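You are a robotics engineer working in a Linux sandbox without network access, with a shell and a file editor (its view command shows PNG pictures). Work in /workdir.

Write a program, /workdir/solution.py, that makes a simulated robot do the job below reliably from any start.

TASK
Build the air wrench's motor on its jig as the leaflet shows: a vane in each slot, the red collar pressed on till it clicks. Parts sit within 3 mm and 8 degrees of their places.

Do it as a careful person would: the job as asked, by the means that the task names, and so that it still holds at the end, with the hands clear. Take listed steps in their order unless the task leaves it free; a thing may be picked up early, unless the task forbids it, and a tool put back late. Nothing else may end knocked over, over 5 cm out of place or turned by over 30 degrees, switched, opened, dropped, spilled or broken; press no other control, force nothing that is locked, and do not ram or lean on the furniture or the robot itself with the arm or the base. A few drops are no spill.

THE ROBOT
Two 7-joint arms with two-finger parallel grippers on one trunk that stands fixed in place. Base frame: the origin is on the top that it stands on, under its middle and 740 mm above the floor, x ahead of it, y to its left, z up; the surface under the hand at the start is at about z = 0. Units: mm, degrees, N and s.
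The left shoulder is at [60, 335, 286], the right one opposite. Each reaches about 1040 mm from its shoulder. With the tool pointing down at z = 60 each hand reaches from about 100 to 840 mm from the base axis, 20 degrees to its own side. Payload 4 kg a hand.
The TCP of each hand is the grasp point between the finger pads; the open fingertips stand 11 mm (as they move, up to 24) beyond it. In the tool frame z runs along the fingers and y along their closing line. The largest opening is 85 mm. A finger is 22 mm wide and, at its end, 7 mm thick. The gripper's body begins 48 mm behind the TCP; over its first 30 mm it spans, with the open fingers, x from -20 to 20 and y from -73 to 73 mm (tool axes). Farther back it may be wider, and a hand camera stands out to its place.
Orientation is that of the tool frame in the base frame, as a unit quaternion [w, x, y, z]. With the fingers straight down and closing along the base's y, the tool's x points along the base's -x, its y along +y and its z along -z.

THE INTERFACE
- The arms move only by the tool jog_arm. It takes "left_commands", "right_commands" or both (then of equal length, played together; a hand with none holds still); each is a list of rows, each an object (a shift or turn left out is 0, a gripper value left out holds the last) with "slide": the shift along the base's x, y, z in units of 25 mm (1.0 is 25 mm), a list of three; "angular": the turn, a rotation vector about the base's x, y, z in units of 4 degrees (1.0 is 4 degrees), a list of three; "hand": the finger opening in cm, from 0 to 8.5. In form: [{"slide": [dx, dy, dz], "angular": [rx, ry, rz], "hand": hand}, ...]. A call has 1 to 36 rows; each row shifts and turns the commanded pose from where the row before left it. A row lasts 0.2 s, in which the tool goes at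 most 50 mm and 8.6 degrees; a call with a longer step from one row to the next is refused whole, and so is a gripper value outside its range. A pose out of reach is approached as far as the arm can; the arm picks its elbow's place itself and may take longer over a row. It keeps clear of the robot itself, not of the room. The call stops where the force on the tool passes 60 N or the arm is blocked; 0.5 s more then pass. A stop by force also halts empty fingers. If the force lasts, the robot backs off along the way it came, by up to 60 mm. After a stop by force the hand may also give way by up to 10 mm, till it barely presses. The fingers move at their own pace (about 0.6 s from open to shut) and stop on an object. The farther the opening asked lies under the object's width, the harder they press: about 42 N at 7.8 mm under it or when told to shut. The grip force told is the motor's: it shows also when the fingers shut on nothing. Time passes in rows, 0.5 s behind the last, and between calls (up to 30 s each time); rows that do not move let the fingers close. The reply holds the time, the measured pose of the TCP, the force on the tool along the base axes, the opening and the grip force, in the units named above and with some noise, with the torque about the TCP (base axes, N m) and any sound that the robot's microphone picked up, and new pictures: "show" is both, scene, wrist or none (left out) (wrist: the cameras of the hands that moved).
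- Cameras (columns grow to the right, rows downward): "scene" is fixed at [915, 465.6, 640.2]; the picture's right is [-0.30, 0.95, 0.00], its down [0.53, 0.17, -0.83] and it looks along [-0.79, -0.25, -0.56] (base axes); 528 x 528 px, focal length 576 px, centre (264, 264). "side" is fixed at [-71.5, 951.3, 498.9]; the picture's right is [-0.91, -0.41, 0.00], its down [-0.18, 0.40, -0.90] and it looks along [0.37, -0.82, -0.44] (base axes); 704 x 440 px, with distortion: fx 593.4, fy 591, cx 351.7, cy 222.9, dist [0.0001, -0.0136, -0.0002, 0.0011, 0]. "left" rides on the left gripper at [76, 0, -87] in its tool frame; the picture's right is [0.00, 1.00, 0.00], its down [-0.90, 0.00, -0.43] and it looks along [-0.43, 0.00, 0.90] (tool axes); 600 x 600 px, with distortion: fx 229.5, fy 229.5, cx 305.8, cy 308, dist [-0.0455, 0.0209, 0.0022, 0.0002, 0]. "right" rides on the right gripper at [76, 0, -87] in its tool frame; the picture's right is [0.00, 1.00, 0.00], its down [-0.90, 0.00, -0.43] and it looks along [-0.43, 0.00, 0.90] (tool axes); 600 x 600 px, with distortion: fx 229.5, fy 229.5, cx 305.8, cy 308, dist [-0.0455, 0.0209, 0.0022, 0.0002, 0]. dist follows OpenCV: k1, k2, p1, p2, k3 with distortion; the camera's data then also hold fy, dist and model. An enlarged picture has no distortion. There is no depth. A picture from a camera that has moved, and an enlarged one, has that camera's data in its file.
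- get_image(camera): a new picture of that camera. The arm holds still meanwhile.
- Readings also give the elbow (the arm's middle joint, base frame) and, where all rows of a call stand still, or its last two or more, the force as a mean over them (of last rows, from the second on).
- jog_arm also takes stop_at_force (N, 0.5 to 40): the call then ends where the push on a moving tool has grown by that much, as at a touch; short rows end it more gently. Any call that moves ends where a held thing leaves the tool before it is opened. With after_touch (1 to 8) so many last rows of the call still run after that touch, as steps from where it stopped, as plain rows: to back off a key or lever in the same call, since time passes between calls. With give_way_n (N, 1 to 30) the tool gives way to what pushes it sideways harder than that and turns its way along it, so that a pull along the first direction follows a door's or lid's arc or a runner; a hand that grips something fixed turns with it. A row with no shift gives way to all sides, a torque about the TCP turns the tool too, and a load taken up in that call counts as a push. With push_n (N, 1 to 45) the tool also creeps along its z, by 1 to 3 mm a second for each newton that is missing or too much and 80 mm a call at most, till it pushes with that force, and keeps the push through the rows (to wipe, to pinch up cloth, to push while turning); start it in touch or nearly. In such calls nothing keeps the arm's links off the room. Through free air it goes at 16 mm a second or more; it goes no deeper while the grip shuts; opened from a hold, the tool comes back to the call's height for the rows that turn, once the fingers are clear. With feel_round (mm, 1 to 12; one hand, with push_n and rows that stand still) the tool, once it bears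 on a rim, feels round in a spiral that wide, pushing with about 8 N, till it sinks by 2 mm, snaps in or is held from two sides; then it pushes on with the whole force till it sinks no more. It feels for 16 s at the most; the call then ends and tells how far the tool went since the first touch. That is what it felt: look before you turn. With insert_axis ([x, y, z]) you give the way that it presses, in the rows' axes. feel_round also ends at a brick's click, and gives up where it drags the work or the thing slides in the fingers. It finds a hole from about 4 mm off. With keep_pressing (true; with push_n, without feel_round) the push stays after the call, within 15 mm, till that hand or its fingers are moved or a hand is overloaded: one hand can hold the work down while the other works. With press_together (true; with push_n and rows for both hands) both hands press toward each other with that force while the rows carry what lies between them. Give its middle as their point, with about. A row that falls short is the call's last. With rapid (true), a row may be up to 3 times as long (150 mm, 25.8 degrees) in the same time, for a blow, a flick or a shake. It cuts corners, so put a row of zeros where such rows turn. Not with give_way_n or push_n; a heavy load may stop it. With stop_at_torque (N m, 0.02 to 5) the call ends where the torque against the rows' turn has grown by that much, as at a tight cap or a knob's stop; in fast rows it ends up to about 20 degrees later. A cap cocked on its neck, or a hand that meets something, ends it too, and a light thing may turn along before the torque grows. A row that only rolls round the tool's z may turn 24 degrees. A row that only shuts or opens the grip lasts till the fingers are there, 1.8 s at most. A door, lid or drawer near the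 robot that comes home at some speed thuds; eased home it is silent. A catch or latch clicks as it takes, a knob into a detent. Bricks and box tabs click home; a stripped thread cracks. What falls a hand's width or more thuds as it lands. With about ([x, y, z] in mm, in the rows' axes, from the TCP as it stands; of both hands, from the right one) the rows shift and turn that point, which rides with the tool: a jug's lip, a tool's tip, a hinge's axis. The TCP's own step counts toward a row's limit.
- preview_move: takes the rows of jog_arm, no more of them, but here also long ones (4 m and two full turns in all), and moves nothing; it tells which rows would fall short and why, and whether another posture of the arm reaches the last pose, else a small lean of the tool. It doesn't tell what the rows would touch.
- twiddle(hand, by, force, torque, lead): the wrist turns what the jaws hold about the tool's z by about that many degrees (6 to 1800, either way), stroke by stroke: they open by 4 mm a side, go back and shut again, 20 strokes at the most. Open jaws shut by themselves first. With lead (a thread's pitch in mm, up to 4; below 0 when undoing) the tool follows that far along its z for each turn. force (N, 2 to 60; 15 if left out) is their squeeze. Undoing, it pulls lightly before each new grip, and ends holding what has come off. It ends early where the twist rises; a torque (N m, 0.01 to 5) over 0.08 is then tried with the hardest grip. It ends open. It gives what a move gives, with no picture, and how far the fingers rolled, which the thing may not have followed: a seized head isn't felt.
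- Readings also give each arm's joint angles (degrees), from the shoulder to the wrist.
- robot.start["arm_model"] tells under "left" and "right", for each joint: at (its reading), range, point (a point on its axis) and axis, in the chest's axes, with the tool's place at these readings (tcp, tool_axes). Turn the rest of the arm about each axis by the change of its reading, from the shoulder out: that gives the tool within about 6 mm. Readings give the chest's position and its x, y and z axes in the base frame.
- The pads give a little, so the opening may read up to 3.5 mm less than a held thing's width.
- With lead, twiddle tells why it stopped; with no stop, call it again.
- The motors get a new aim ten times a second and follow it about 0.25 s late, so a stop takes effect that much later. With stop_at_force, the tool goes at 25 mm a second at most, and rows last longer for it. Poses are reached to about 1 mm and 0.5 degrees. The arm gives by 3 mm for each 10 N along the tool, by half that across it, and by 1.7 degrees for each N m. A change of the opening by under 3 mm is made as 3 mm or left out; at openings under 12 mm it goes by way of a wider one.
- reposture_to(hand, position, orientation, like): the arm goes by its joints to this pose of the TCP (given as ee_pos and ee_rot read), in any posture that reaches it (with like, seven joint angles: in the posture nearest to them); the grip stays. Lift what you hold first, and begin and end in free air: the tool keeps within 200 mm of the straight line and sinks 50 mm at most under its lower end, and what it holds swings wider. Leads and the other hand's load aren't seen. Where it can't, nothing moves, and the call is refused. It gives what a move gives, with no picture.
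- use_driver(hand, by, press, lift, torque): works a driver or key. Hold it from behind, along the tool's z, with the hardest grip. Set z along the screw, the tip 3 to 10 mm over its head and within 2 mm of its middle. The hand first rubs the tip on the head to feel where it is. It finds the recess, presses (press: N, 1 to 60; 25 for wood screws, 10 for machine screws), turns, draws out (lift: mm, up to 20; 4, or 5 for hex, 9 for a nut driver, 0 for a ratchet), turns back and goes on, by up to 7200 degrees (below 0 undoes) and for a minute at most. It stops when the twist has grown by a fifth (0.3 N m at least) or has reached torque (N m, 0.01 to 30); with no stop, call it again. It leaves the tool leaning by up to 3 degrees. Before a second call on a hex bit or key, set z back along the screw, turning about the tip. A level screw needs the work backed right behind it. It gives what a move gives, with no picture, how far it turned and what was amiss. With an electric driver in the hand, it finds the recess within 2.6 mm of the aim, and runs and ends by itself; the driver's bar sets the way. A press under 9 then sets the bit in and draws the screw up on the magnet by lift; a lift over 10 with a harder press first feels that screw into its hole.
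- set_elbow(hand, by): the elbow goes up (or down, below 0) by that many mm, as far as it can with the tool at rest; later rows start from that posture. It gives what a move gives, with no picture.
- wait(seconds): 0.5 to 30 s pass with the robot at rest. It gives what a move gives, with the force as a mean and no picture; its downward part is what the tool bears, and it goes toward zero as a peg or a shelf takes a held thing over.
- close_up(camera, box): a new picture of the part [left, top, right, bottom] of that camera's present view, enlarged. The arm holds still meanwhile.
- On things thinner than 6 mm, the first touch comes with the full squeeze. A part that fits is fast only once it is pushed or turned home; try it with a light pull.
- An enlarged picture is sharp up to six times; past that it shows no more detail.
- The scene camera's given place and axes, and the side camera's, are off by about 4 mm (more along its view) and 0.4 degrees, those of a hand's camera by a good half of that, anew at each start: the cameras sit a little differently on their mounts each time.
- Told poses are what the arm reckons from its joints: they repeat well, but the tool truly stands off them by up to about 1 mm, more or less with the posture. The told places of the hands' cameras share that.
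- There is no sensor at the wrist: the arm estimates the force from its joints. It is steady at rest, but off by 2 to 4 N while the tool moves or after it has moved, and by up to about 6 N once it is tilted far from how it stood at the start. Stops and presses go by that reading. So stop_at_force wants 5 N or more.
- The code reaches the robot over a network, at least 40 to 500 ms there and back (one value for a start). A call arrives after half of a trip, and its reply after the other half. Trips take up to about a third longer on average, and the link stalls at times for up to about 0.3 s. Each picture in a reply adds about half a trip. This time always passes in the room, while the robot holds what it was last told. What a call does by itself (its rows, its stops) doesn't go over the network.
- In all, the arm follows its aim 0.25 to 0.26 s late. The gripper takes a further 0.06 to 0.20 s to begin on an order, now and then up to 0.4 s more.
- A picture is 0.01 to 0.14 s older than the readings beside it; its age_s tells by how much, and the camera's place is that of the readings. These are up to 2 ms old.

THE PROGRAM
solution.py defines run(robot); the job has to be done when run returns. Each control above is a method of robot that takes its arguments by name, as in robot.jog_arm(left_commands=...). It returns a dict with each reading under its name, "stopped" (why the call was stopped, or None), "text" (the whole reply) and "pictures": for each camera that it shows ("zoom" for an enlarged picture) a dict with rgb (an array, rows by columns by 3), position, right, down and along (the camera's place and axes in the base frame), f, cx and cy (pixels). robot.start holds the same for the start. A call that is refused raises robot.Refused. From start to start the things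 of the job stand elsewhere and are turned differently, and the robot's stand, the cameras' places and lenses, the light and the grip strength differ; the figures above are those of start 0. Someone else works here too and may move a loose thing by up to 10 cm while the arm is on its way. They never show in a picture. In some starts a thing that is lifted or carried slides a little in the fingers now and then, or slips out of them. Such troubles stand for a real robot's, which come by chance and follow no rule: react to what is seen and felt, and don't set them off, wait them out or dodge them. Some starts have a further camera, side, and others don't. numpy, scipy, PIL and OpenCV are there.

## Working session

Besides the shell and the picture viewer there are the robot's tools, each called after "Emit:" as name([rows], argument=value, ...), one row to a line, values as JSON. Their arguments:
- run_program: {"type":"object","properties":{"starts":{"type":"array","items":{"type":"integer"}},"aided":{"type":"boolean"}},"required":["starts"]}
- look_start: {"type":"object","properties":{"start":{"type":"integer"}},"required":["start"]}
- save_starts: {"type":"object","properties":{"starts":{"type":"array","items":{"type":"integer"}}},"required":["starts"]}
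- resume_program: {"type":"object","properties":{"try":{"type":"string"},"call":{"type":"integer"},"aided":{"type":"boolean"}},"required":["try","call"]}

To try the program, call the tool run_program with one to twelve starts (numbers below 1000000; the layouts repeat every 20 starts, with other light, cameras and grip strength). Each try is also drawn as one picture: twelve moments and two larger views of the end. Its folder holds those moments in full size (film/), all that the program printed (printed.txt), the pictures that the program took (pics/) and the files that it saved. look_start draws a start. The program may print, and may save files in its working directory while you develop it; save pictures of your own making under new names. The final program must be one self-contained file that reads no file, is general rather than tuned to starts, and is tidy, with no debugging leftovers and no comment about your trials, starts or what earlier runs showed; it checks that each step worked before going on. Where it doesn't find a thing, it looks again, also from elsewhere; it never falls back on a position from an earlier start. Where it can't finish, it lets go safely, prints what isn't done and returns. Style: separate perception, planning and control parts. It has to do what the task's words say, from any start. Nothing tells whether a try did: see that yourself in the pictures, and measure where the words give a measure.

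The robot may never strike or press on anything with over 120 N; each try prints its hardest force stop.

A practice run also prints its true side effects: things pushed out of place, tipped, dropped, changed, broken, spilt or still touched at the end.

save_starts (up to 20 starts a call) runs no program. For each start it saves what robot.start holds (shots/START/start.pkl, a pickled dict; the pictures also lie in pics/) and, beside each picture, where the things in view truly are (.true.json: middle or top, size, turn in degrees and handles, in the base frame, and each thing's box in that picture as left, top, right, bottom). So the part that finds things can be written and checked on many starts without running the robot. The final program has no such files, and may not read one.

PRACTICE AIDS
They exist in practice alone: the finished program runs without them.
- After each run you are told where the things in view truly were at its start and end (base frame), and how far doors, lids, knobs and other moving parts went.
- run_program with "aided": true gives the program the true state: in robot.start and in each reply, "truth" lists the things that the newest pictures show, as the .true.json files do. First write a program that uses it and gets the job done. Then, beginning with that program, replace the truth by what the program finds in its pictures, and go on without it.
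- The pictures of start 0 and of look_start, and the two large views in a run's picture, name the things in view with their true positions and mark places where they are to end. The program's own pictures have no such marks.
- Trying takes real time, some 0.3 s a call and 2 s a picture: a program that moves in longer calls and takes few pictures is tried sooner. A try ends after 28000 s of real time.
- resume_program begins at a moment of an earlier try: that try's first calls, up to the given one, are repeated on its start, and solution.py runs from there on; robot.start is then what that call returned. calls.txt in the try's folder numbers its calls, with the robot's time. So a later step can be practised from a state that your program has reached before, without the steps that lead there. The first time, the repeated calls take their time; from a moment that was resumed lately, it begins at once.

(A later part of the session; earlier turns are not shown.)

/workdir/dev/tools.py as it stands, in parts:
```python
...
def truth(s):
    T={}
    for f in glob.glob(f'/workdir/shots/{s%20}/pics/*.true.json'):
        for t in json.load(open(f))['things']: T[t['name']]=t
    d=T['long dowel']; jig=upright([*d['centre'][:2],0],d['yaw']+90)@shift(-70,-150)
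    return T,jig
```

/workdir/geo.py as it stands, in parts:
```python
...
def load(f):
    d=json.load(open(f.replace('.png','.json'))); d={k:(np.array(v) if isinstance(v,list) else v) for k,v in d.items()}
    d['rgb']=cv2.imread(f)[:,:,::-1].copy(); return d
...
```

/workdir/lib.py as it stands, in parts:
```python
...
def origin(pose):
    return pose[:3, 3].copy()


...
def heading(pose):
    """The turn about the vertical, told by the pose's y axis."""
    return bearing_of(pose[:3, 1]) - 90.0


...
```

```bash
cd /workdir && cat src/21_patterns.py && cat src/22_edges.py && cat dev/tools.py && ls dev runs shots
```

```text
# ======================================================================================
# Perception: rough places, from colours
# ======================================================================================

@dataclass
class Patch:
    """Level spots of a thing that show one colour ("-name": any other), and how much that counts."""
    colour: str
    z: float
    spots: np.ndarray
    weight: float = 1.0


def band(inner, outer, x=0.0, y=0.0):
    angles = np.radians(np.arange(0, 360, 5))
    rings = [np.stack([x + r * np.cos(angles), y + r * np.sin(angles)], axis=1) for r in np.linspace(inner, outer, 4)]
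    return np.vstack(rings)


def block(half_x, half_y, x=0.0, y=0.0):
    xs, ys = (np.linspace(-half, half, int(np.clip(half, 3, 40))) for half in (half_x, half_y))
    return np.array([(x + i, y + j) for i in xs for j in ys])


def border(half_x, half_y, half_width=2.0):
    sides = np.vstack([block(half_width, half_y, x=half_x), block(half_x, half_width, y=half_y)])
    return np.vstack([sides, -sides])


def corners(x, y, radius):
    return np.vstack([band(0, radius, i * x, j * y) for i in (-1, 1) for j in (-1, 1)])


LEAFLET_WIDTH, LEAFLET_HEIGHT, LEAFLET_DEPTH = 420.0, 265.0, 193.0

# The leaflet's origin is the middle of its foot, and it leans back along its x.
PATTERNS = {
    "jig": [Patch("slate", JIG_FLOOR, band(3, 33)), Patch("grey", 10, block(36, 46)),
            Patch("mat", 0, border(48, 58), 0.7)],
    "rack": [Patch("-mat", 8, block(18, 100), 2), Patch("dark", 8, border(16, 98)), Patch("mat", 0, border(29, 112)),
             Patch("orange", 45, np.vstack([block(1, 3, y=y) for y in RACK_POCKETS]), 0.4)],
    "stand": [Patch("dark", 8, block(21, 56), 2), Patch("mat", 0, block(2, 55, x=33)), Patch("mat", 0, block(2, 55, x=-33)),
              Patch("mat", 0, block(22, 2, y=68), 0.5), Patch("mat", 0, block(22, 2, y=-68), 0.5),
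              Patch("-orange", 40, block(15, 60), 4)],
    "leaflet": [Patch("paper", 8, block(3, 205, x=6)), Patch("mat", 0, block(3, 205, x=-7)),
                Patch("mat", 0, np.vstack([block(6, 12, x=4, y=y) for y in (-228, 228)]), 0.5)],
    DOWEL: [Patch("grey", 92, band(0, 1.2)), Patch("-bright", 92, band(1.9, 2.4), 0.5), Patch("-bright", 92, band(3, 5))],
    BRONZE: [Patch("orange", 13, band(10, 26)), Patch("-orange", 13, band(35, 40), 0.5), Patch("mat", 0, band(33, 38), 0.3)],
    ROTOR: [Patch("grey", ROTOR_SHOULDER, band(8, 15)), Patch("bright", ROTOR_SHOULDER, band(8, 15), 0.3),
            Patch("grey", 80, band(0, 3.5), 0.5), Patch("-grey", ROTOR_SHOULDER, band(20, 26), 1.5),
            Patch("mat", 0, band(22, 28), 0.3)],
    CYLINDER: [Patch("dark", 47, band(24, 27), 2), Patch("-dark", 47, band(32, 37)), Patch("-grey", 0, band(0, 14), 0.5),
               Patch("mat", 0, band(33, 38), 0.5)],
    VANE: [Patch("orange", 43, block(4.2, 0.9)), Patch("-orange", 43, border(6.2, 2.7, 0.4), 0.7)],
    ALLOY: [Patch("bright", 12, band(18, 26)), Patch("grey", 12, band(18, 26)), Patch("-bright", 12, band(33, 38), 2),
            Patch("mat", 0, band(33, 38), 0.5)],
    BEARING: [Patch("blue", 8, band(8.7, 10.7), 0.5), Patch("-blue", 8, band(0, 4), 0.5), Patch("mat", 0, band(18, 23), 0.7)],
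    COLLAR: [Patch("red", 9, band(7.5, 10)), Patch("-red", 9, band(17, 22)), Patch("mat", 0, band(16, 21), 0.7)],
}


class Map:
    """Pictures redrawn as a plan of part of the bench, in which patterns are looked for."""

    def __init__(self, views, middle, half, cell=2.0, unseen=0.0):
        self.views, self.cell, self.unseen = views, cell, unseen
        ticks = [middle[k] + np.arange(-half[k], half[k] + cell / 2, cell) for k in (0, 1)]
        self.grid = np.stack(np.meshgrid(*ticks), axis=-1)
        self._levels, self._layers = {}, {}

    def _level(self, z):
        """For each view: where it shows the cells at this height, and how well."""
        if z not in self._levels:
            points = np.dstack([self.grid, np.full(self.grid.shape[:2], z)])
            self._levels[z] = []
            for view in self.views:
                pixels = view.project(points)
                rays = points - origin(view.pose)
                steepness = -rays[..., 2] / np.linalg.norm(rays, axis=-1)
                visible = view.shows(pixels) & (rays @ view.pose[:3, 2] > 0) & (steepness > 0.45)
                self._levels[z].append((pixels, visible * View.sample(view.open, pixels) * steepness ** 4))
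        return self._levels[z]

    def layer(self, colour, z):
        if (colour, z) not in self._layers:
            total, weight = 1e-3 * self.unseen, 1e-3
            for view, (pixels, quality) in zip(self.views, self._level(z)):
                value = View.sample(view.colours[colour.lstrip("-")], pixels)
                total = total + quality * (1 - value if colour[0] == "-" else value)
                weight = weight + quality
            self._layers[colour, z] = (total / weight).astype(np.float32)
        return self._layers[colour, z]

    def _mean(self, patch, yaw, base):
        cos, sin, _ = direction(yaw)
        cells = np.round(patch.spots @ [[cos, sin], [-sin, cos]] / self.cell).astype(int)
        reach = abs(cells).max()
        kernel = np.zeros((2 * reach + 1, 2 * reach + 1), np.float32)
        np.add.at(kernel, (cells[:, 1] + reach, cells[:, 0] + reach), 1.0 / len(cells))
        return cv2.filter2D(self.layer(patch.colour, base + patch.z), -1, kernel, borderType=cv2.BORDER_CONSTANT)

    def find(self, pattern, yaws=(0,), base=0.0, allowed=None, count=1, spacing=25.0):
        """The best places for a pattern that stands at height base, as (score, pose), best first."""
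        best, best_yaw = np.zeros(self.grid.shape[:2]), np.zeros(self.grid.shape[:2])
        for yaw in yaws:
            score = np.prod([np.clip(self._mean(patch, yaw, base), 0, 1) ** patch.weight for patch in pattern], axis=0)
            best_yaw[score > best] = yaw
            best = np.maximum(best, score)
        if allowed is not None:
            best = best * allowed(self.grid)
        best = cv2.GaussianBlur(best, (0, 0), 0.8)
        places = []
        for _ in range(count):
            at = np.unravel_index(best.argmax(), best.shape)
            places.append((float(best[at]), upright([*self.grid[at], base], best_yaw[at])))
            best = best * (np.linalg.norm(self.grid - self.grid[at], axis=-1) > spacing)
        return places


# ======================================================================================
# Perception: exact poses, from edges in enlarged pictures
# ======================================================================================

class Outline:
    """Points on the edges of a thing, with the edges' directions, in the thing's frame."""

    def __init__(self, points, tangents):
        self.points, self.tangents = np.asarray(points, float), np.asarray(tangents, float)

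    def __add__(self, other):
        return Outline(np.vstack([self.points, other.points]), np.vstack([self.tangents, other.tangents]))

    def at(self, pose):
        return Outline(moved(pose, self.points), self.tangents @ pose[:3, :3].T)

    def around(self, angles):
        copies = [self.at(turn(z=angle)) for angle in angles]
        return sum(copies[1:], copies[0])

    def in_picture(self, view, pose, camera=None):
        """Pixel positions and unit normals."""
        pixels = view.project(moved(pose, self.points), camera)
        along = view.project(moved(pose, self.points + 0.05 * self.tangents), camera) - pixels
        along /= np.linalg.norm(along, axis=1, keepdims=True) + 1e-12
        return pixels, np.stack([along[:, 1], -along[:, 0]], axis=1)


def circle(radius, z, x=0.0, y=0.0, count=60, span=(0, 360)):
    angles = np.radians(span[0] + (np.arange(count) + 0.5) * (span[1] - span[0]) / count)
    cos, sin, zero = np.cos(angles), np.sin(angles), np.zeros(count)
    return Outline(np.stack([x + radius * cos, y + radius * sin, zero + z], axis=1), np.stack([-sin, cos, zero], axis=1))


def line(start, end, count=8):
    start, end = np.array(start, float), np.array(end, float)
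    steps = (np.arange(count)[:, None] + 0.5) / count
    return Outline(start + steps * (end - start), np.tile((end - start) / length(end - start), (count, 1)))


def rectangle(half_x, half_y, z, inset=0.5, counts=(10, 4)):
    return (line((inset - half_x, -half_y, z), (half_x - inset, -half_y, z), counts[0])
            + line((half_x, inset - half_y, z), (half_x, half_y - inset, z), counts[1])).around((0, 180))


def rotor_sectors():
    gap = 2.3
    root, rim = np.sqrt(8.0 ** 2 - gap ** 2), np.sqrt(15.4 ** 2 - gap ** 2)
    return (line((root, gap, ROTOR_SHOULDER), (rim, gap, ROTOR_SHOULDER), 7)
            + line((rim, -gap, ROTOR_SHOULDER), (root, -gap, ROTOR_SHOULDER), 7)
            + circle(16.2, ROTOR_SHOULDER, count=7, span=(11, 49))).around(range(0, 360, 60))


# For each thing: the edges that tell where it is, and those that tell how it is turned.
JIG_RINGS = circle(30.8, JIG_RIM) + circle(35.9, JIG_RIM)
JIG_KEY = circle(3.1, JIG_FLOOR, PIN_OFFSET, count=20) + circle(4.75, JIG_FLOOR, PIN_OFFSET, count=24)
JIG_BOLTS = (circle(4.0, 13.1, 35, 45, 12) + circle(4.0, 13.1, -35, 45, 12)).around((0, 180))
RINGS = {
    DOWEL: circle(1.55, 92, count=24),
    BRONZE: circle(28.7, 12, count=90) + circle(6.7, 15, count=30),
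    ROTOR: circle(4.6, 80, count=30) + circle(16.2, ROTOR_SHOULDER),
    CYLINDER: circle(28.8, 47, count=90),
    VANE: rectangle(5, 1.5, 43),
    ALLOY: circle(28.7, 12, count=90) + circle(14.8, 12, count=40),
    BEARING: circle(11.1, 8) + circle(8.1, 8) + circle(13.2, 8),
    COLLAR: circle(10.9, 8.5) + circle(7.0, 9),
}
KEYS = {
    BRONZE: circle(3.3, 12, PIN_OFFSET, count=24) + circle(20.2, 15, BORE_OFFSET, count=40),
    ROTOR: rotor_sectors(),
    CYLINDER: circle(3.4, 47, PIN_OFFSET, count=24) + circle(21.1, 47, BORE_OFFSET),
    ALLOY: circle(3.3, 12, PIN_OFFSET, count=24),
}


def outline_of(kind):
    return RINGS[kind] + KEYS[kind] if kind in KEYS else RINGS[kind]


def edge_offsets(view, pixels, normals, window):
    """How far along each normal the clearest edge lies (pixels), and how clear it is (0 to 1)."""
    steps = np.arange(-np.ceil(window) - 1, np.ceil(window) + 1.1, 0.5)
    sideways = np.stack([-normals[:, 1], normals[:, 0]], axis=1)
    spots = pixels[:, None] + steps[:, None] * normals[:, None]
    profile = sum(View.sample(view.tones, spots + k * sideways[:, None]) for k in (-2, -1, 0, 1, 2)) / 5
    slope = np.linalg.norm(np.gradient(profile, 0.5, axis=1), axis=-1)
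    peaks = (slope[:, 1:-1] >= slope[:, :-2]) & (slope[:, 1:-1] > slope[:, 2:])
    best = 1 + np.argmax(peaks * slope[:, 1:-1] * np.exp(-0.7 * (steps[1:-1] / window) ** 2), axis=1)
    rows = np.arange(len(best))
    before, peak, after = slope[rows, best - 1], slope[rows, best], slope[rows, best + 1]
    offsets = steps[best] + np.clip(0.25 * (before - after) / (before - 2 * peak + after - 1e-9), -0.5, 0.5)
    return offsets, np.clip((peak - 0.006) / 0.02, 0, 1) * view.shows(pixels) * peaks.any(axis=1)


def edge_scores(view, outline, pose, slides, blur):
    """How well the outline lies on edges (0 to 1) when the pose is slid by each of the slides."""
    scale = view.pixels_per_mm(moved(pose, outline.points[0]))
    gx, gy = (cv2.Sobel(view.tones, cv2.CV_32F, *order) / 8 for order in ((1, 0), (0, 1)))
    strength = np.sqrt((gx * gx + gy * gy).sum(-1))
    gain = (np.clip((strength - 0.005) / 0.04, 0, 1) / (strength + 1e-6) ** 2)[..., None]
    tensor = gain * np.stack([(gx * gx).sum(-1), 2 * (gx * gy).sum(-1), (gy * gy).sum(-1)], axis=-1)
    sigma = max(1.0, blur * scale)
    tensor = cv2.GaussianBlur(tensor.astype(np.float32), (0, 0), sigma) * max(1.0, sigma / 1.5)
    scores = []
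    for slid in slides:
        turned, shifts = slid
        _, normals = outline.in_picture(view, turned)
        pixels = view.project(moved(turned, outline.points)[None] + shifts[:, None])
        across = np.stack([normals[:, 0] ** 2, normals[:, 0] * normals[:, 1], normals[:, 1] ** 2], axis=1)
        response = np.clip((View.sample(tensor, pixels) * (2 * across - [1, 0, 1])).sum(-1), 0, 1)
        scores.append((response * view.shows(pixels)).mean(axis=1))
    return np.array(scores)


def search_edges(view, outline, pose, reach, turns=(0,), step=0.5):
    """The pose within reach of the given one, in its own plane, where the outline fits best."""
    ticks = np.arange(-reach, reach + 1e-6, step) if reach else np.zeros(1)
    shifts = np.array([(x, y, 0) for x in ticks for y in ticks]) @ pose[:3, :3].T
    turned = [pose @ turn(z=angle) for angle in turns]
    scores = edge_scores(view, outline, pose, [(each, shifts) for each in turned], 0.6 * step)
    best_turn, best_shift = np.unravel_index(scores.argmax(), scores.shape)
    return shift(*shifts[best_shift]) @ turned[best_turn]


FLAT = (5, 5, 0, 0, 0, 10)    # how freely a fit may shift (mm) and turn (degrees) a thing
ROUND = (5, 5, 0, 0, 0, 0)


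def fit_edges(view, outline, pose, freedom=FLAT, windows=(1.0, 0.6, 0.4, 0.4)):
    """Fits the outline to the picture. Gives the pose and the share of the outline that is on edges."""
    freedom = np.array(freedom, float)
    free = freedom > 0
    scale = view.pixels_per_mm(moved(pose, outline.points[0]))
    motion = np.zeros(6)

    def posed(values):
        motion[free] = values
        return pose @ screw(motion)

    values = np.zeros(free.sum())
    for window in windows:
        pixels, normals = outline.in_picture(view, posed(values))
        offsets, weights = edge_offsets(view, pixels, normals, max(2.0, window * scale))
        edges = pixels + offsets[:, None] * normals

        def errors(trial):
            misses = ((view.project(moved(posed(trial), outline.points)) - edges) * normals).sum(1) / scale
            return np.concatenate([weights * misses / 0.12, trial / freedom[free]])

        values = least_squares(errors, values, loss="soft_l1", max_nfev=12).x
    return posed(values), support(view, outline, posed(values))


def support(view, outline, pose, tolerance=0.35):
    """The share of the outline that lies on edges of the picture."""
    scale = view.pixels_per_mm(moved(pose, outline.points[0]))
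    offsets, weights = edge_offsets(view, *outline.in_picture(view, pose), max(2.0, tolerance * scale))
    return float(np.mean(np.minimum(1, 2 * weights) * (abs(offsets) < max(1.0, tolerance * scale))))


def measure(view, rings, key, guess, reach, turns=(0,)):
    """Finds a thing's exact pose near the guess. Gives the pose and how well it fits (0 to 1)."""
    pose = search_edges(view, rings, guess, reach)
    if key is None:
        return fit_edges(view, rings, pose, ROUND)
    pose, _ = fit_edges(view, rings, pose, ROUND, (1.0, 0.6))
    pose = search_edges(view, key, pose, 0, turns)
    pose, _ = fit_edges(view, rings + key, pose)
    return pose, min(support(view, rings, pose), support(view, key, pose))


def measure_part(view, kind, guess, reach, any_turn=True):
    if kind is VANE:
        return fit_edges(view, RINGS[VANE], search_edges(view, RINGS[VANE], guess, reach, range(-6, 7, 3), 0.25))
    turns = np.arange(0, kind.period, 1.5) if any_turn else np.arange(-6, 7, 1.5)
    return measure(view, RINGS[kind], KEYS.get(kind), guess, reach, turns)


def measure_jig(view, guess, reach):
    return measure(view, JIG_RINGS, JIG_KEY + JIG_BOLTS, guess, reach, np.r_[-12:13, 168:193])


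def calibrate(views, jigs):
    """The correction to a hand camera's told pose, and the jig's pose, from several views of the jig.

    jigs holds the jig's pose as each view on its own shows it.
    """
    outline = JIG_RINGS + JIG_KEY + JIG_BOLTS
    poses = [fit_edges(view, outline, jig, (5, 5, 3, 0.4, 0.4, 5))[0] for view, jig in zip(views, jigs)]
    edges = []
    for view, pose in zip(views, poses):
        pixels, normals = outline.in_picture(view, pose)
        offsets, weights = edge_offsets(view, pixels, normals, 2.5)
        edges.append((pixels + offsets[:, None] * normals, normals, weights))
    start = upright([*np.mean([origin(jig) for jig in jigs], axis=0)[:2], 0], heading(jigs[0]))

    def unpack(values):
        return screw(values[:6]), start @ screw([values[6], values[7], 0, 0, 0, values[8]])

    def errors(values):
        correction, jig = unpack(values)
        points, strays = moved(jig, outline.points), values[9:].reshape(-1, 6)
        terms = [values[:3] / 3.0, values[3:6] / 0.3, (strays / [0.3, 0.3, 0.3, 0.04, 0.04, 0.04]).ravel()]
        for view, (pixels, normals, weights), stray in zip(views, edges, strays):
            misses = ((view.project(points, view.told @ correction @ screw(stray)) - pixels) * normals).sum(1)
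            terms.append(np.sign(misses) * np.sqrt(2 * np.hypot(1, weights * misses / 0.7) - 2) * 0.5)
        return np.concatenate(terms)

    return unpack(least_squares(errors, np.zeros(9 + 6 * len(views)), max_nfev=25).x)
import sys,json,glob,time; sys.path.insert(0,'/workdir')
from lib import *
np.set_printoptions(precision=2,suppress=True,linewidth=170)
def pic(f):
    d=json.load(open(f.replace('.png','.json'))); d['rgb']=cv2.imread(f)[:,:,::-1].copy(); return d
def draw(view,outline,pose,im=None,col=(0,255,0)):
    im=view.rgb[:,:,::-1].copy() if im is None else im
    for p in outline.in_picture(view,pose)[0]: cv2.circle(im,tuple(np.round((p-.5)*8).astype(int)),8,col,-1,cv2.LINE_AA,3)
    return im
def sheet(ims,cols,size=400,out='/workdir/v/a.png'):
    ims=[cv2.resize(i,(size,size),interpolation=cv2.INTER_AREA) for i in ims]; ims+=[ims[0]*0]*(-len(ims)%cols)
    cv2.imwrite(out,np.vstack([np.hstack(ims[i:i+cols]) for i in range(0,len(ims),cols)]))
def truth(s):
    T={}
    for f in glob.glob(f'/workdir/shots/{s%20}/pics/*.true.json'):
        for t in json.load(open(f))['things']: T[t['name']]=t
    d=T['long dowel']; jig=upright([*d['centre'][:2],0],d['yaw']+90)@shift(-70,-150)
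    return T,jig
dev:
tools.py

runs:
002_start16
003_start0
004_start0
005_start13
006_start13

shots:
0
1
10
11
12
13
14
15
16
17
18
19
2
3
4
5
6
7
8
9
```

```bash
cd /workdir && ls start0 start0/pics shots/0 shots/0/pics && cat shots/0/pics/000_scene.true.json | head -c 5000; cat explore.py; cat /tmp/t2.py
```

```text
shots/0:
pics
start.pkl

shots/0/pics:
000_left.json
000_left.png
000_left.true.json
000_right.json
000_right.png
000_right.true.json
000_scene.json
000_scene.png
000_scene.true.json
000_side.json
000_side.png
000_side.true.json

start0:
pics

start0/pics:
000_left.json
000_left.png
000_right.json
000_right.png
000_scene.json
000_scene.png
000_side.json
000_side.png
{"time_s": 0.0, "things": [{"name": "long dowel", "centre": [365.0, 410.0, 54.0], "size": [5.0, 5.0, 92.0], "yaw": -90.0, "tilt": 0, "foot_top_z": [8.0, 100.0], "box": [350, 369, 358, 412]}, {"name": "bronze end plate", "centre": [252.0, 486.0, 8.0], "size": [58.0, 58.0, 15.0], "yaw": 124.0, "tilt": 0, "foot_top_z": [0.0, 15.0], "box": [394, 358, 434, 391]}, {"name": "slotted rotor", "centre": [296.0, 549.0, 40.0], "size": [33.0, 33.0, 80.0], "yaw": -134.0, "tilt": 0, "foot_top_z": [0.0, 80.0], "box": [444, 365, 474, 411]}, {"name": "motor cylinder", "centre": [403.0, 177.0, 24.0], "size": [58.0, 58.0, 47.0], "yaw": 111.0, "tilt": 0, "foot_top_z": [0.0, 47.0], "box": [163, 366, 206, 413]}, {"name": "fibre vane", "centre": [250.0, 140.0, 30.0], "size": [10.0, 3.0, 43.0], "yaw": -90.0, "tilt": 0, "foot_top_z": [8.0, 51.0], "box": [199, 308, 206, 324]}, {"name": "fibre vane", "centre": [250.0, 110.0, 30.0], "size": [10.0, 3.0, 43.0], "yaw": -90.0, "tilt": 0, "foot_top_z": [8.0, 51.0], "box": [182, 304, 189, 320]}, {"name": "fibre vane", "centre": [250.0, 80.0, 30.0], "size": [10.0, 3.0, 43.0],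 "yaw": -90.0, "tilt": 0, "foot_top_z": [8.0, 51.0], "box": [165, 301, 173, 317]}, {"name": "fibre vane", "centre": [250.0, 50.0, 30.0], "size": [10.0, 3.0, 43.0], "yaw": -90.0, "tilt": 0, "foot_top_z": [8.0, 51.0], "box": [149, 298, 157, 313]}, {"name": "fibre vane", "centre": [250.0, 20.0, 30.0], "size": [10.0, 3.0, 43.0], "yaw": -90.0, "tilt": 0, "foot_top_z": [8.0, 51.0], "box": [133, 295, 141, 310]}, {"name": "fibre vane", "centre": [250.0, -10.0, 30.0], "size": [10.0, 3.0, 43.0], "yaw": -90.0, "tilt": 0, "foot_top_z": [8.0, 51.0], "box": [117, 291, 125, 307]}, {"name": "alloy end plate", "centre": [368.0, -44.0, 6.0], "size": [58.0, 58.0, 12.0], "yaw": -114.0, "tilt": 0, "foot_top_z": [0.0, 12.0], "box": [48, 339, 87, 369]}, {"name": "rotor bearing", "centre": [185.0, 331.0, 4.0], "size": [28.0, 28.0, 8.0], "yaw": -110.0, "tilt": 0, "foot_top_z": [0.0, 8.0], "box": [315, 321, 332, 335]}, {"name": "snap collar", "centre": [150.0, -83.0, 5.0], "size": [22.0, 22.0, 9.0], "yaw": -5.0, "tilt": 0, "foot_top_z": [0.0, 9.0], "box": [110, 270, 122, 280]}, {"name": "leaflet", "centre": [575.0, 249.0, 133.0], "size": [420.0, 193.0, 265.0], "yaw": -84.0, "tilt": 0, "foot_top_z": [0.0, 265.0], "box": [0, 380, 385, 490]}]}import numpy as np, cv2, pickle
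from scipy.spatial.transform import Rotation as Rot
def down(yaw): return Rot.from_euler('z',yaw,degrees=True)*Rot.from_quat([0,1,0,0])
def q2r(q): return Rot.from_quat([q[1],q[2],q[3],q[0]])
class Arm:
    def __init__(s,robot,name):
        s.r=robot; s.n=name; s.last=robot.start
    @property
    def p(s): return np.array(s.last[s.n+'_ee_pos'])
    @property
    def R(s): return q2r(s.last[s.n+'_ee_rot'])
    def go(s,p,R=None,hand=None,step=40,**kw):
        R=R or s.R
        d=np.array(p,float)-s.p; w=(R*s.R.inv()).as_rotvec(degrees=True)
        n=max(1,int(np.ceil(max(np.linalg.norm(d)/step,np.linalg.norm(w)/8))))
        row={'slide':list(d/n/25),'angular':list(w/n/4)}
        if hand is not None: row['hand']=hand/10
        s.last=s.r.jog_arm(**{s.n+'_commands':[row]*n},**kw)
        print('go',np.round(p,1),'err',np.round(s.p-p,2),np.round((R*s.R.inv()).as_rotvec(degrees=True),2),s.last['stopped'],s.last[s.n+'_wrist_force'],s.last[s.n+'_joint angles'],s.last['t'])
        return s.last
    def zoom(s,P,size):
        R=s.R; c=s.p+R.apply([76,0,-87]); d=R.inv().apply(np.array(P)-c)
        x=d[1]; y=d@[-0.903,0,-0.43]; z=d@[-0.43,0,0.903]
        u=305.8+229.5*x/z; v=308+229.5*y/z; h=229.5*size/2/z
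        return s.r.close_up(camera=s.n,box=[int(np.clip(x,0,600)) for x in (u-h,v-h,u+h,v+h)])
import sys; sys.path.insert(0,'/workdir/dev')
from tools import *
from collections import defaultdict
N={BRONZE:'bronze end plate',ROTOR:'slotted rotor',CYLINDER:'motor cylinder',ALLOY:'alloy end plate',BEARING:'rotor bearing',COLLAR:'snap collar'}
R=defaultdict(list); t0=time.time()
for s in range(20):
    T,jig=truth(s); V=[]
    for cam in('left','right'):
        v=View(pic(f'shots/{s}/pics/000_{cam}.png'),np.eye(4)); v.open[340:]=0; V.append(v)
        M=Map([v],(270,v.pose[1,3]),(330,460))
        for k in list(N)+['jig','rack','stand']:
            p=T[N[k]]['centre'] if k in N else origin(jig@{'jig':shift(),'rack':shift(-45,-195),'stand':shift(70,180)}[k])
            yaws=(0,) if k in N else range(0,180,5)
            res=M.find(PATTERNS[k],yaws,count=3,spacing=40)
            m={'jig':60,'rack':115,'stand':70}.get(k,40)
            uv=v.project(np.array([[p[0]+i*40,p[1]+j*m,0] for i in(-1,1) for j in(-1,1)])); vis=v.shows(uv).all() and uv[:,1].max()<340 and np.hypot(*(np.array(p[:2])-v.pose[:2,3]))<1.2*v.pose[2,3]
            d=[np.hypot(*(origin(P)-p)[:2]) for _,P in res]
            true=[(sc,dd) for (sc,_),dd in zip(res,d) if dd<15]; false=[sc for (sc,_),dd in zip(res,d) if dd>=m*.9]
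            R[k].append((s,cam,vis,true[0] if true else (0,0),max(false+[0])))
    L=T['leaflet']; P=upright([*L['centre'][:2],0],L['yaw']+90)@shift(-96.5)
    sc,Q=Map(V,origin(jig)+[100,0,0],(420,560),4,.5).find(PATTERNS['leaflet'],heading(jig)+np.arange(-20,21,2))[0]
    print(s,round(sc,2),origin(inverse(P)@Q)[:2].round(),round(heading(Q)-heading(P)),end=' | ')
print(time.time()-t0)
for k,v in R.items():
    vis=[x for x in v if x[2]]
    print(getattr(k,'name',k),len(vis),'true',np.sort([x[3][0] for x in vis])[[0,1,2,len(vis)//2]],'err',np.sort([x[3][1] for x in vis])[[len(vis)//2,-2,-1]],'false',np.sort([x[4] for x in v])[[20,-3,-2,-1]],[(x[0],x[1]) for x in vis if x[3][0]<x[4]])
```

View /workdir/start0/pics/000_scene.png

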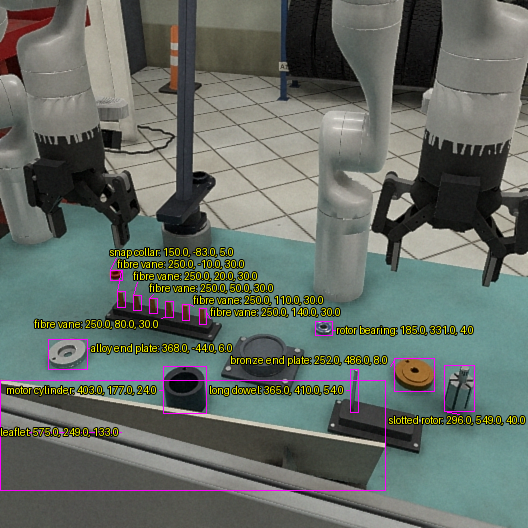

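```bash
cd /workdir && cat > /tmp/l.py <<'E'
import sys,pickle; sys.path.insert(0,'/workdir/dev')
from tools import *
for s in range(20):
    T,jig=truth(s); st=pickle.load(open(f'shots/{s}/start.pkl','rb'))
    print(s,'jig',origin(jig)[:2].round(),round(heading(jig)),' '.join(f"{n.split()[0][:3]}{n.split()[-1][:3]}({T[n]['centre'][0]:.0f},{T[n]['centre'][1]:.0f})" for n in ['bronze end plate','slotted rotor','motor cylinder','alloy end plate','rotor bearing','snap collar','leaflet']), 'L',np.round(st['left_ee_pos']),'R',np.round(st['right_ee_pos']))
print(st.keys()); print(st['arm_model'])
E
python3 /tmp/l.py; cat geo.py | head -60
```

```text
0 jig [295. 260.] 0 bropla(252,486) slorot(296,549) motcyl(403,177) allpla(368,-44) rotbea(185,331) snacol(150,-83) lealea(575,249) L [395. 486. 301.] R [372.  48. 249.]
1 jig [295. 160.] 0 bropla(158,142) slorot(206,450) motcyl(424,164) allpla(290,-256) rotbea(369,-10) snacol(97,-42) lealea(591,134) L [502. 419. 308.] R [372. -53. 295.]
2 jig [295. 160.] 0 bropla(131,-10) slorot(162,379) motcyl(424,228) allpla(402,27) rotbea(444,-176) snacol(310,-114) lealea(582,238) L [541. 451. 249.] R [451. -93. 265.]
3 jig [245.  10.] 0 bropla(369,336) slorot(323,-38) motcyl(216,354) allpla(325,-339) rotbea(379,89) snacol(34,-212) lealea(533,-1) L [449. 102. 285.] R [ 465. -281.  262.]
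4 jig [195. 110.] 0 bropla(139,215) slorot(322,175) motcyl(89,123) allpla(253,19) rotbea(243,-69) snacol(261,-175) lealea(500,112) L [478. 259. 315.] R [ 448. -105.  308.]
5 jig [245.  10.] 0 bropla(258,357) slorot(387,203) motcyl(134,230) allpla(473,-241) rotbea(381,-131) snacol(274,-111) lealea(532,98) L [446. 116. 268.] R [ 455. -298.  266.]
6 jig [245.  10.] 0 bropla(298,100) slorot(380,134) motcyl(138,108) allpla(261,-340) rotbea(338,-6) snacol(394,-128) lealea(522,49) L [538.  77. 355.] R [ 373. -269.  331.]
7 jig [295. 160.] 0 bropla(214,377) slorot(167,187) motcyl(413,198) allpla(367,-14) rotbea(186,259) snacol(326,59) lealea(589,138) L [478. 444. 270.] R [376.  -4. 282.]
8 jig [295. 260.] 0 bropla(71,474) slorot(382,305) motcyl(333,594) allpla(438,-97) rotbea(209,362) snacol(310,-48) lealea(534,342) L [428. 458. 324.] R [375.  20. 277.]
9 jig [245.  10.] 0 bropla(122,-24) slorot(322,-181) motcyl(141,197) allpla(133,-186) rotbea(317,95) snacol(337,-198) lealea(550,23) L [452.  86. 283.] R [ 456. -296.  322.]
10 jig [295. 160.] 0 bropla(179,251) slorot(296,421) motcyl(348,254) allpla(308,-226) rotbea(82,-83) snacol(405,161) lealea(574,128) L [418. 467. 338.] R [376.  -4. 348.]
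11 jig [295. 160.] 0 bropla(146,410) slorot(291,263) motcyl(429,180) allpla(390,59) rotbea(174,-80) snacol(245,-215) lealea(585,174) L [391. 241. 327.] R [ 447. -110.  276.]
12 jig [ 308. -174.] 45 bropla(352,-46) slorot(241,-148) motcyl(405,-138) allpla(348,-522) rotbea(290,-268) snacol(300,-377) lealea(532,31) L [539. -68. 290.] R [ 470. -488.  300.]
13 jig [295. 160.] 0 bropla(245,287) slorot(231,447) motcyl(137,92) allpla(361,-141) rotbea(389,29) snacol(144,183) lealea(583,63) L [419. 467. 286.] R [376.  12. 285.]
14 jig [245.  10.] 0 bropla(159,164) slorot(100,12) motcyl(361,-34) allpla(150,54) rotbea(105,-214) snacol(383,-325) lealea(532,-81) L [376.  14. 259.] R [ 504. -396.  330.]
15 jig [245.  10.] 0 bropla(113,-119) slorot(132,124) motcyl(225,207) allpla(296,-208) rotbea(258,-356) snacol(376,-297) lealea(475,137) L [369.  73. 330.] R [ 445. -312.  304.]
16 jig [245.  10.] 0 bropla(29,-106) slorot(244,307) motcyl(217,146) allpla(111,43) rotbea(135,-220) snacol(391,-255) lealea(500,42) L [446. 114. 247.] R [ 450. -305.  320.]
17 jig [245.  10.] 0 bropla(350,33) slorot(288,327) motcyl(114,149) allpla(104,14) rotbea(152,-56) snacol(254,-95) lealea(511,58) L [452.  87. 270.] R [ 455. -298.  260.]
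18 jig [295. 160.] 0 bropla(280,293) slorot(444,400) motcyl(61,222) allpla(112,109) rotbea(393,225) snacol(412,176) lealea(585,226) L [441. 517. 324.] R [374.  34. 351.]
19 jig [245.  10.] 0 bropla(125,-11) slorot(240,-64) motcyl(28,193) allpla(311,-145) rotbea(351,-22) snacol(304,-373) lealea(540,-107) L [536.  92. 248.] R [ 441. -430.  298.]
dict_keys(['stopped', 'text', 't', 'left_ee_pos', 'left_ee_rot', 'left_wrist_force', 'left_ft_torque', 'left_gripper_width', 'left_grasp_force', 'left_joint angles', 'left_elbow', 'right_ee_pos', 'right_ee_rot', 'right_wrist_force', 'right_ft_torque', 'right_gripper_width', 'right_grasp_force', 'right_joint angles', 'right_elbow', 'chest position', 'chest axes', 'pictures', 'arm_model'])
{'left': {'at': [11.22, 35.94, -28.41, 71.43, 16.7, 76.65, 141.19], 'range': [[-175.0, 175.0], [-126.0, 126.0], [-175.0, 175.0], [2.0, 145.0], [-175.0, 175.0], [-117.0, 117.0], [-175.0, 175.0]], 'point': [[60.0, 330.0, -128.3], [61.0, 335.3, 0.0], [183.4, 317.5, 170.4], [301.0, 288.5, 342.5], [455.4, 156.3, 296.0], [535.6, 91.5, 271.5], [535.4, 91.5, 104.0]], 'axis': [[0.0, 0.0, -1.0], [0.1945, 0.9809, 0.0], [0.5757, -0.1142, 0.8097], [0.5489, 0.7879, -0.2792], [0.7578, -0.61, -0.2315], [0.6271, 0.7789, 0.0003], [-0.0003, 0.0007, -1.0]], 'slides': [False, False, False, False, False, False, False], 'tcp': [535.4, 91.6, -38.0], 'tool_axes': [[-1.0, 0.0005, 0.0003], [0.0005, 1.0, 0.0007], [-0.0003, 0.0007, -1.0]]}, 'right': {'at': [24.87, 16.02, 52.06, 95.01, -12.99, 75.31, -150.57], 'range': [[-175.0, 175.0], [-126.0, 126.0], [-175.0, 175.0], [2.0, 145.0], [-175.0, 175.0], [-117.0, 117.0], [-175.0, 175.0]], 'point': [[60.0, -330.0, -128.3], [62.3, -334.9, 0.0], [117.6, -316.2, 202.2], [173.0, -286.2, 403.1], [351.4, -379.7, 349.0], [440.8, -429.9, 322.2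], [440.9, -429.9, 154.7]], 'axis': [[0.0, 0.0, 1.0], [-0.4205, 0.9073, 0.0], [-0.2504, -0.1161, -0.9612], [0.4291, 0.8766, -0.2176], [-0.8427, 0.4753, 0.2529], [0.4912, 0.871, -0.0002], [-0.0005, 0.0006, 1.0]], 'slides': [False, False, False, False, False, False, False], 'tcp': [441.0, -429.9, 12.7], 'tool_axes': [[-1.0, -0.0002, -0.0005], [-0.0002, 1.0, -0.0005], [0.0005, -0.0006, -1.0]]}}
import json,cv2,numpy as np
def load(f):
    d=json.load(open(f.replace('.png','.json'))); d={k:(np.array(v) if isinstance(v,list) else v) for k,v in d.items()}
    d['rgb']=cv2.imread(f)[:,:,::-1].copy(); return d
def proj(c,P):
    d=np.asarray(P,float)-c['position']; z=d@c['along']; x=d@c['right']/z; y=d@c['down']/z
    if 'dist' in c:
        k1,k2,p1,p2,k3=c['dist']; r2=x*x+y*y; s=1+k1*r2+k2*r2*r2+k3*r2**3
        x,y=x*s+2*p1*x*y+p2*(r2+2*x*x), y*s+p1*(r2+2*y*y)+2*p2*x*y
    return np.stack([c['cx']+c['f']*x,c['cy']+c.get('fy',c['f'])*y],-1)
def ortho(c,ctr,half,res):
    n=int(2*half/res); g=(np.arange(n)-(n-1)/2)*res
    X,Y=np.meshgrid(g,g)
    P=np.stack([ctr[0]+X,ctr[1]-Y,np.full_like(X,ctr[2])],-1)
    uv=proj(c,P).astype(np.float32)
    return cv2.remap(c['rgb'],uv[...,0]-.5,uv[...,1]-.5,cv2.INTER_CUBIC)
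```

```bash
cd /workdir && python3 - <<'E'
import sys,pickle; sys.path.insert(0,'/workdir/dev')
from tools import *
for s in (0,5,12,18):
    st=pickle.load(open(f'shots/{s}/start.pkl','rb'))
    print(st['chest position'],st['chest axes'],[np.round(st['arm_model'][k]['point'][:2],1).tolist() for k in('left','right')], list(st['pictures']), list(st['pictures']['left']))
print(st['text'])
E
cat runs/006_start13/calls.txt | head -8; ls runs/006_start13 runs/006_start13/pics | head -60
```

```text
[0.1, 0.0, 285.9] [[1.0, 0.0, 0.0], [0.0, 1.0, 0.0], [0.0, 0.0, 1.0]] [[[60.0, 330.0, -128.3], [59.7, 335.4, 0.0]], [[60.0, -330.0, -128.3], [64.1, -333.4, 0.0]]] ['scene', 'right', 'left', 'side'] ['position', 'right', 'down', 'along', 'f', 'cx', 'cy', 'fy', 'dist', 'model', 'age_s', 'rgb']
[-0.0, 0.0, 285.6] [[1.0, 0.0, 0.0], [0.0, 1.0, 0.0], [0.0, 0.0, 1.0]] [[[60.0, 330.0, -128.3], [60.5, 335.4, 0.0]], [[60.0, -330.0, -128.3], [56.2, -333.8, 0.0]]] ['scene', 'right', 'left', 'side'] ['position', 'right', 'down', 'along', 'f', 'cx', 'cy', 'fy', 'dist', 'model', 'age_s', 'rgb']
[-0.1, 0.0, 285.9] [[1.0, 0.0, 0.0], [0.0, 1.0, 0.0], [0.0, 0.0, 1.0]] [[[60.0, 330.0, -128.3], [63.5, 334.1, 0.0]], [[60.0, -330.0, -128.3], [61.0, -335.3, 0.0]]] ['scene', 'right', 'left', 'side'] ['position', 'right', 'down', 'along', 'f', 'cx', 'cy', 'fy', 'dist', 'model', 'age_s', 'rgb']
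[0.0, 0.0, 285.8] [[1.0, 0.0, 0.0], [0.0, 1.0, 0.0], [0.0, 0.0, 1.0]] [[[60.0, 330.0, -128.3], [60.1, 335.4, 0.0]], [[60.0, -330.0, -128.3], [64.1, -333.5, 0.0]]] ['scene', 'right', 'left', 'side'] ['position', 'right', 'down', 'along', 'f', 'cx', 'cy', 'fy', 'dist', 'model', 'age_s', 'rgb']
t: 0.0
left_ee_pos: [441.4, 516.8, 324.3]
left_ee_rot: [0.001, 0.001, 1.0, 0.0]
left_wrist_force: [0.0, 0.0, 0.0]
left_ft_torque: [0.0, 0.0, 0.0]
left_gripper_width: 85.0
left_grasp_force: 0.0
left_joint angles: [1.3, 17.5, 38.2, 85.5, -10.9, 80.7, -142.5]
left_elbow: [191.2, 334.0, 685.9]
right_ee_pos: [374.1, 34.5, 350.8]
right_ee_rot: [-0.001, 0.0, 1.0, 0.001]
right_wrist_force: [-0.1, -0.1, 0.2]
right_ft_torque: [0.02, -0.05, 0.04]
right_gripper_width: 85.0
right_grasp_force: 0.1
right_joint angles: [49.1, 23.4, 0.1, 68.7, -0.2, 87.9, 131.0]
right_elbow: [174.1, -207.0, 671.8]
chest position: [0.0, 0.0, 285.8]
chest axes: [[1.0, 0.0, 0.0], [0.0, 1.0, 0.0], [0.0, 0.0, 1.0]]
1 1.5 s jog_arm
2 3.7 s jog_arm
3 3.8 s close_up
4 5.1 s jog_arm
5 6.7 s wait
6 6.8 s close_up
7 9.8 s jog_arm
8 11.4 s wait
runs/006_start13:
calls.txt
film
film.png
pics
printed.txt
solution.py

runs/006_start13/pics:
000_left.json
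000_left.png
000_right.json
000_right.png
000_scene.json
000_scene.png
000_side.json
000_side.png
003_zoom.json
003_zoom.png
007_zoom.json
007_zoom.png
011_zoom.json
011_zoom.png
015_zoom.json
015_zoom.png
017_zoom.json
017_zoom.png
023_zoom.json
023_zoom.png
024_zoom.json
024_zoom.png
025_zoom.json
025_zoom.png
026_zoom.json
026_zoom.png
030_zoom.json
030_zoom.png
032_zoom.json
032_zoom.png
034_zoom.json
034_zoom.png
037_zoom.json
037_zoom.png
039_zoom.json
039_zoom.png
041_zoom.json
041_zoom.png
044_zoom.json
044_zoom.png
046_zoom.json
046_zoom.png
048_zoom.json
048_zoom.png
051_zoom.json
051_zoom.png
```

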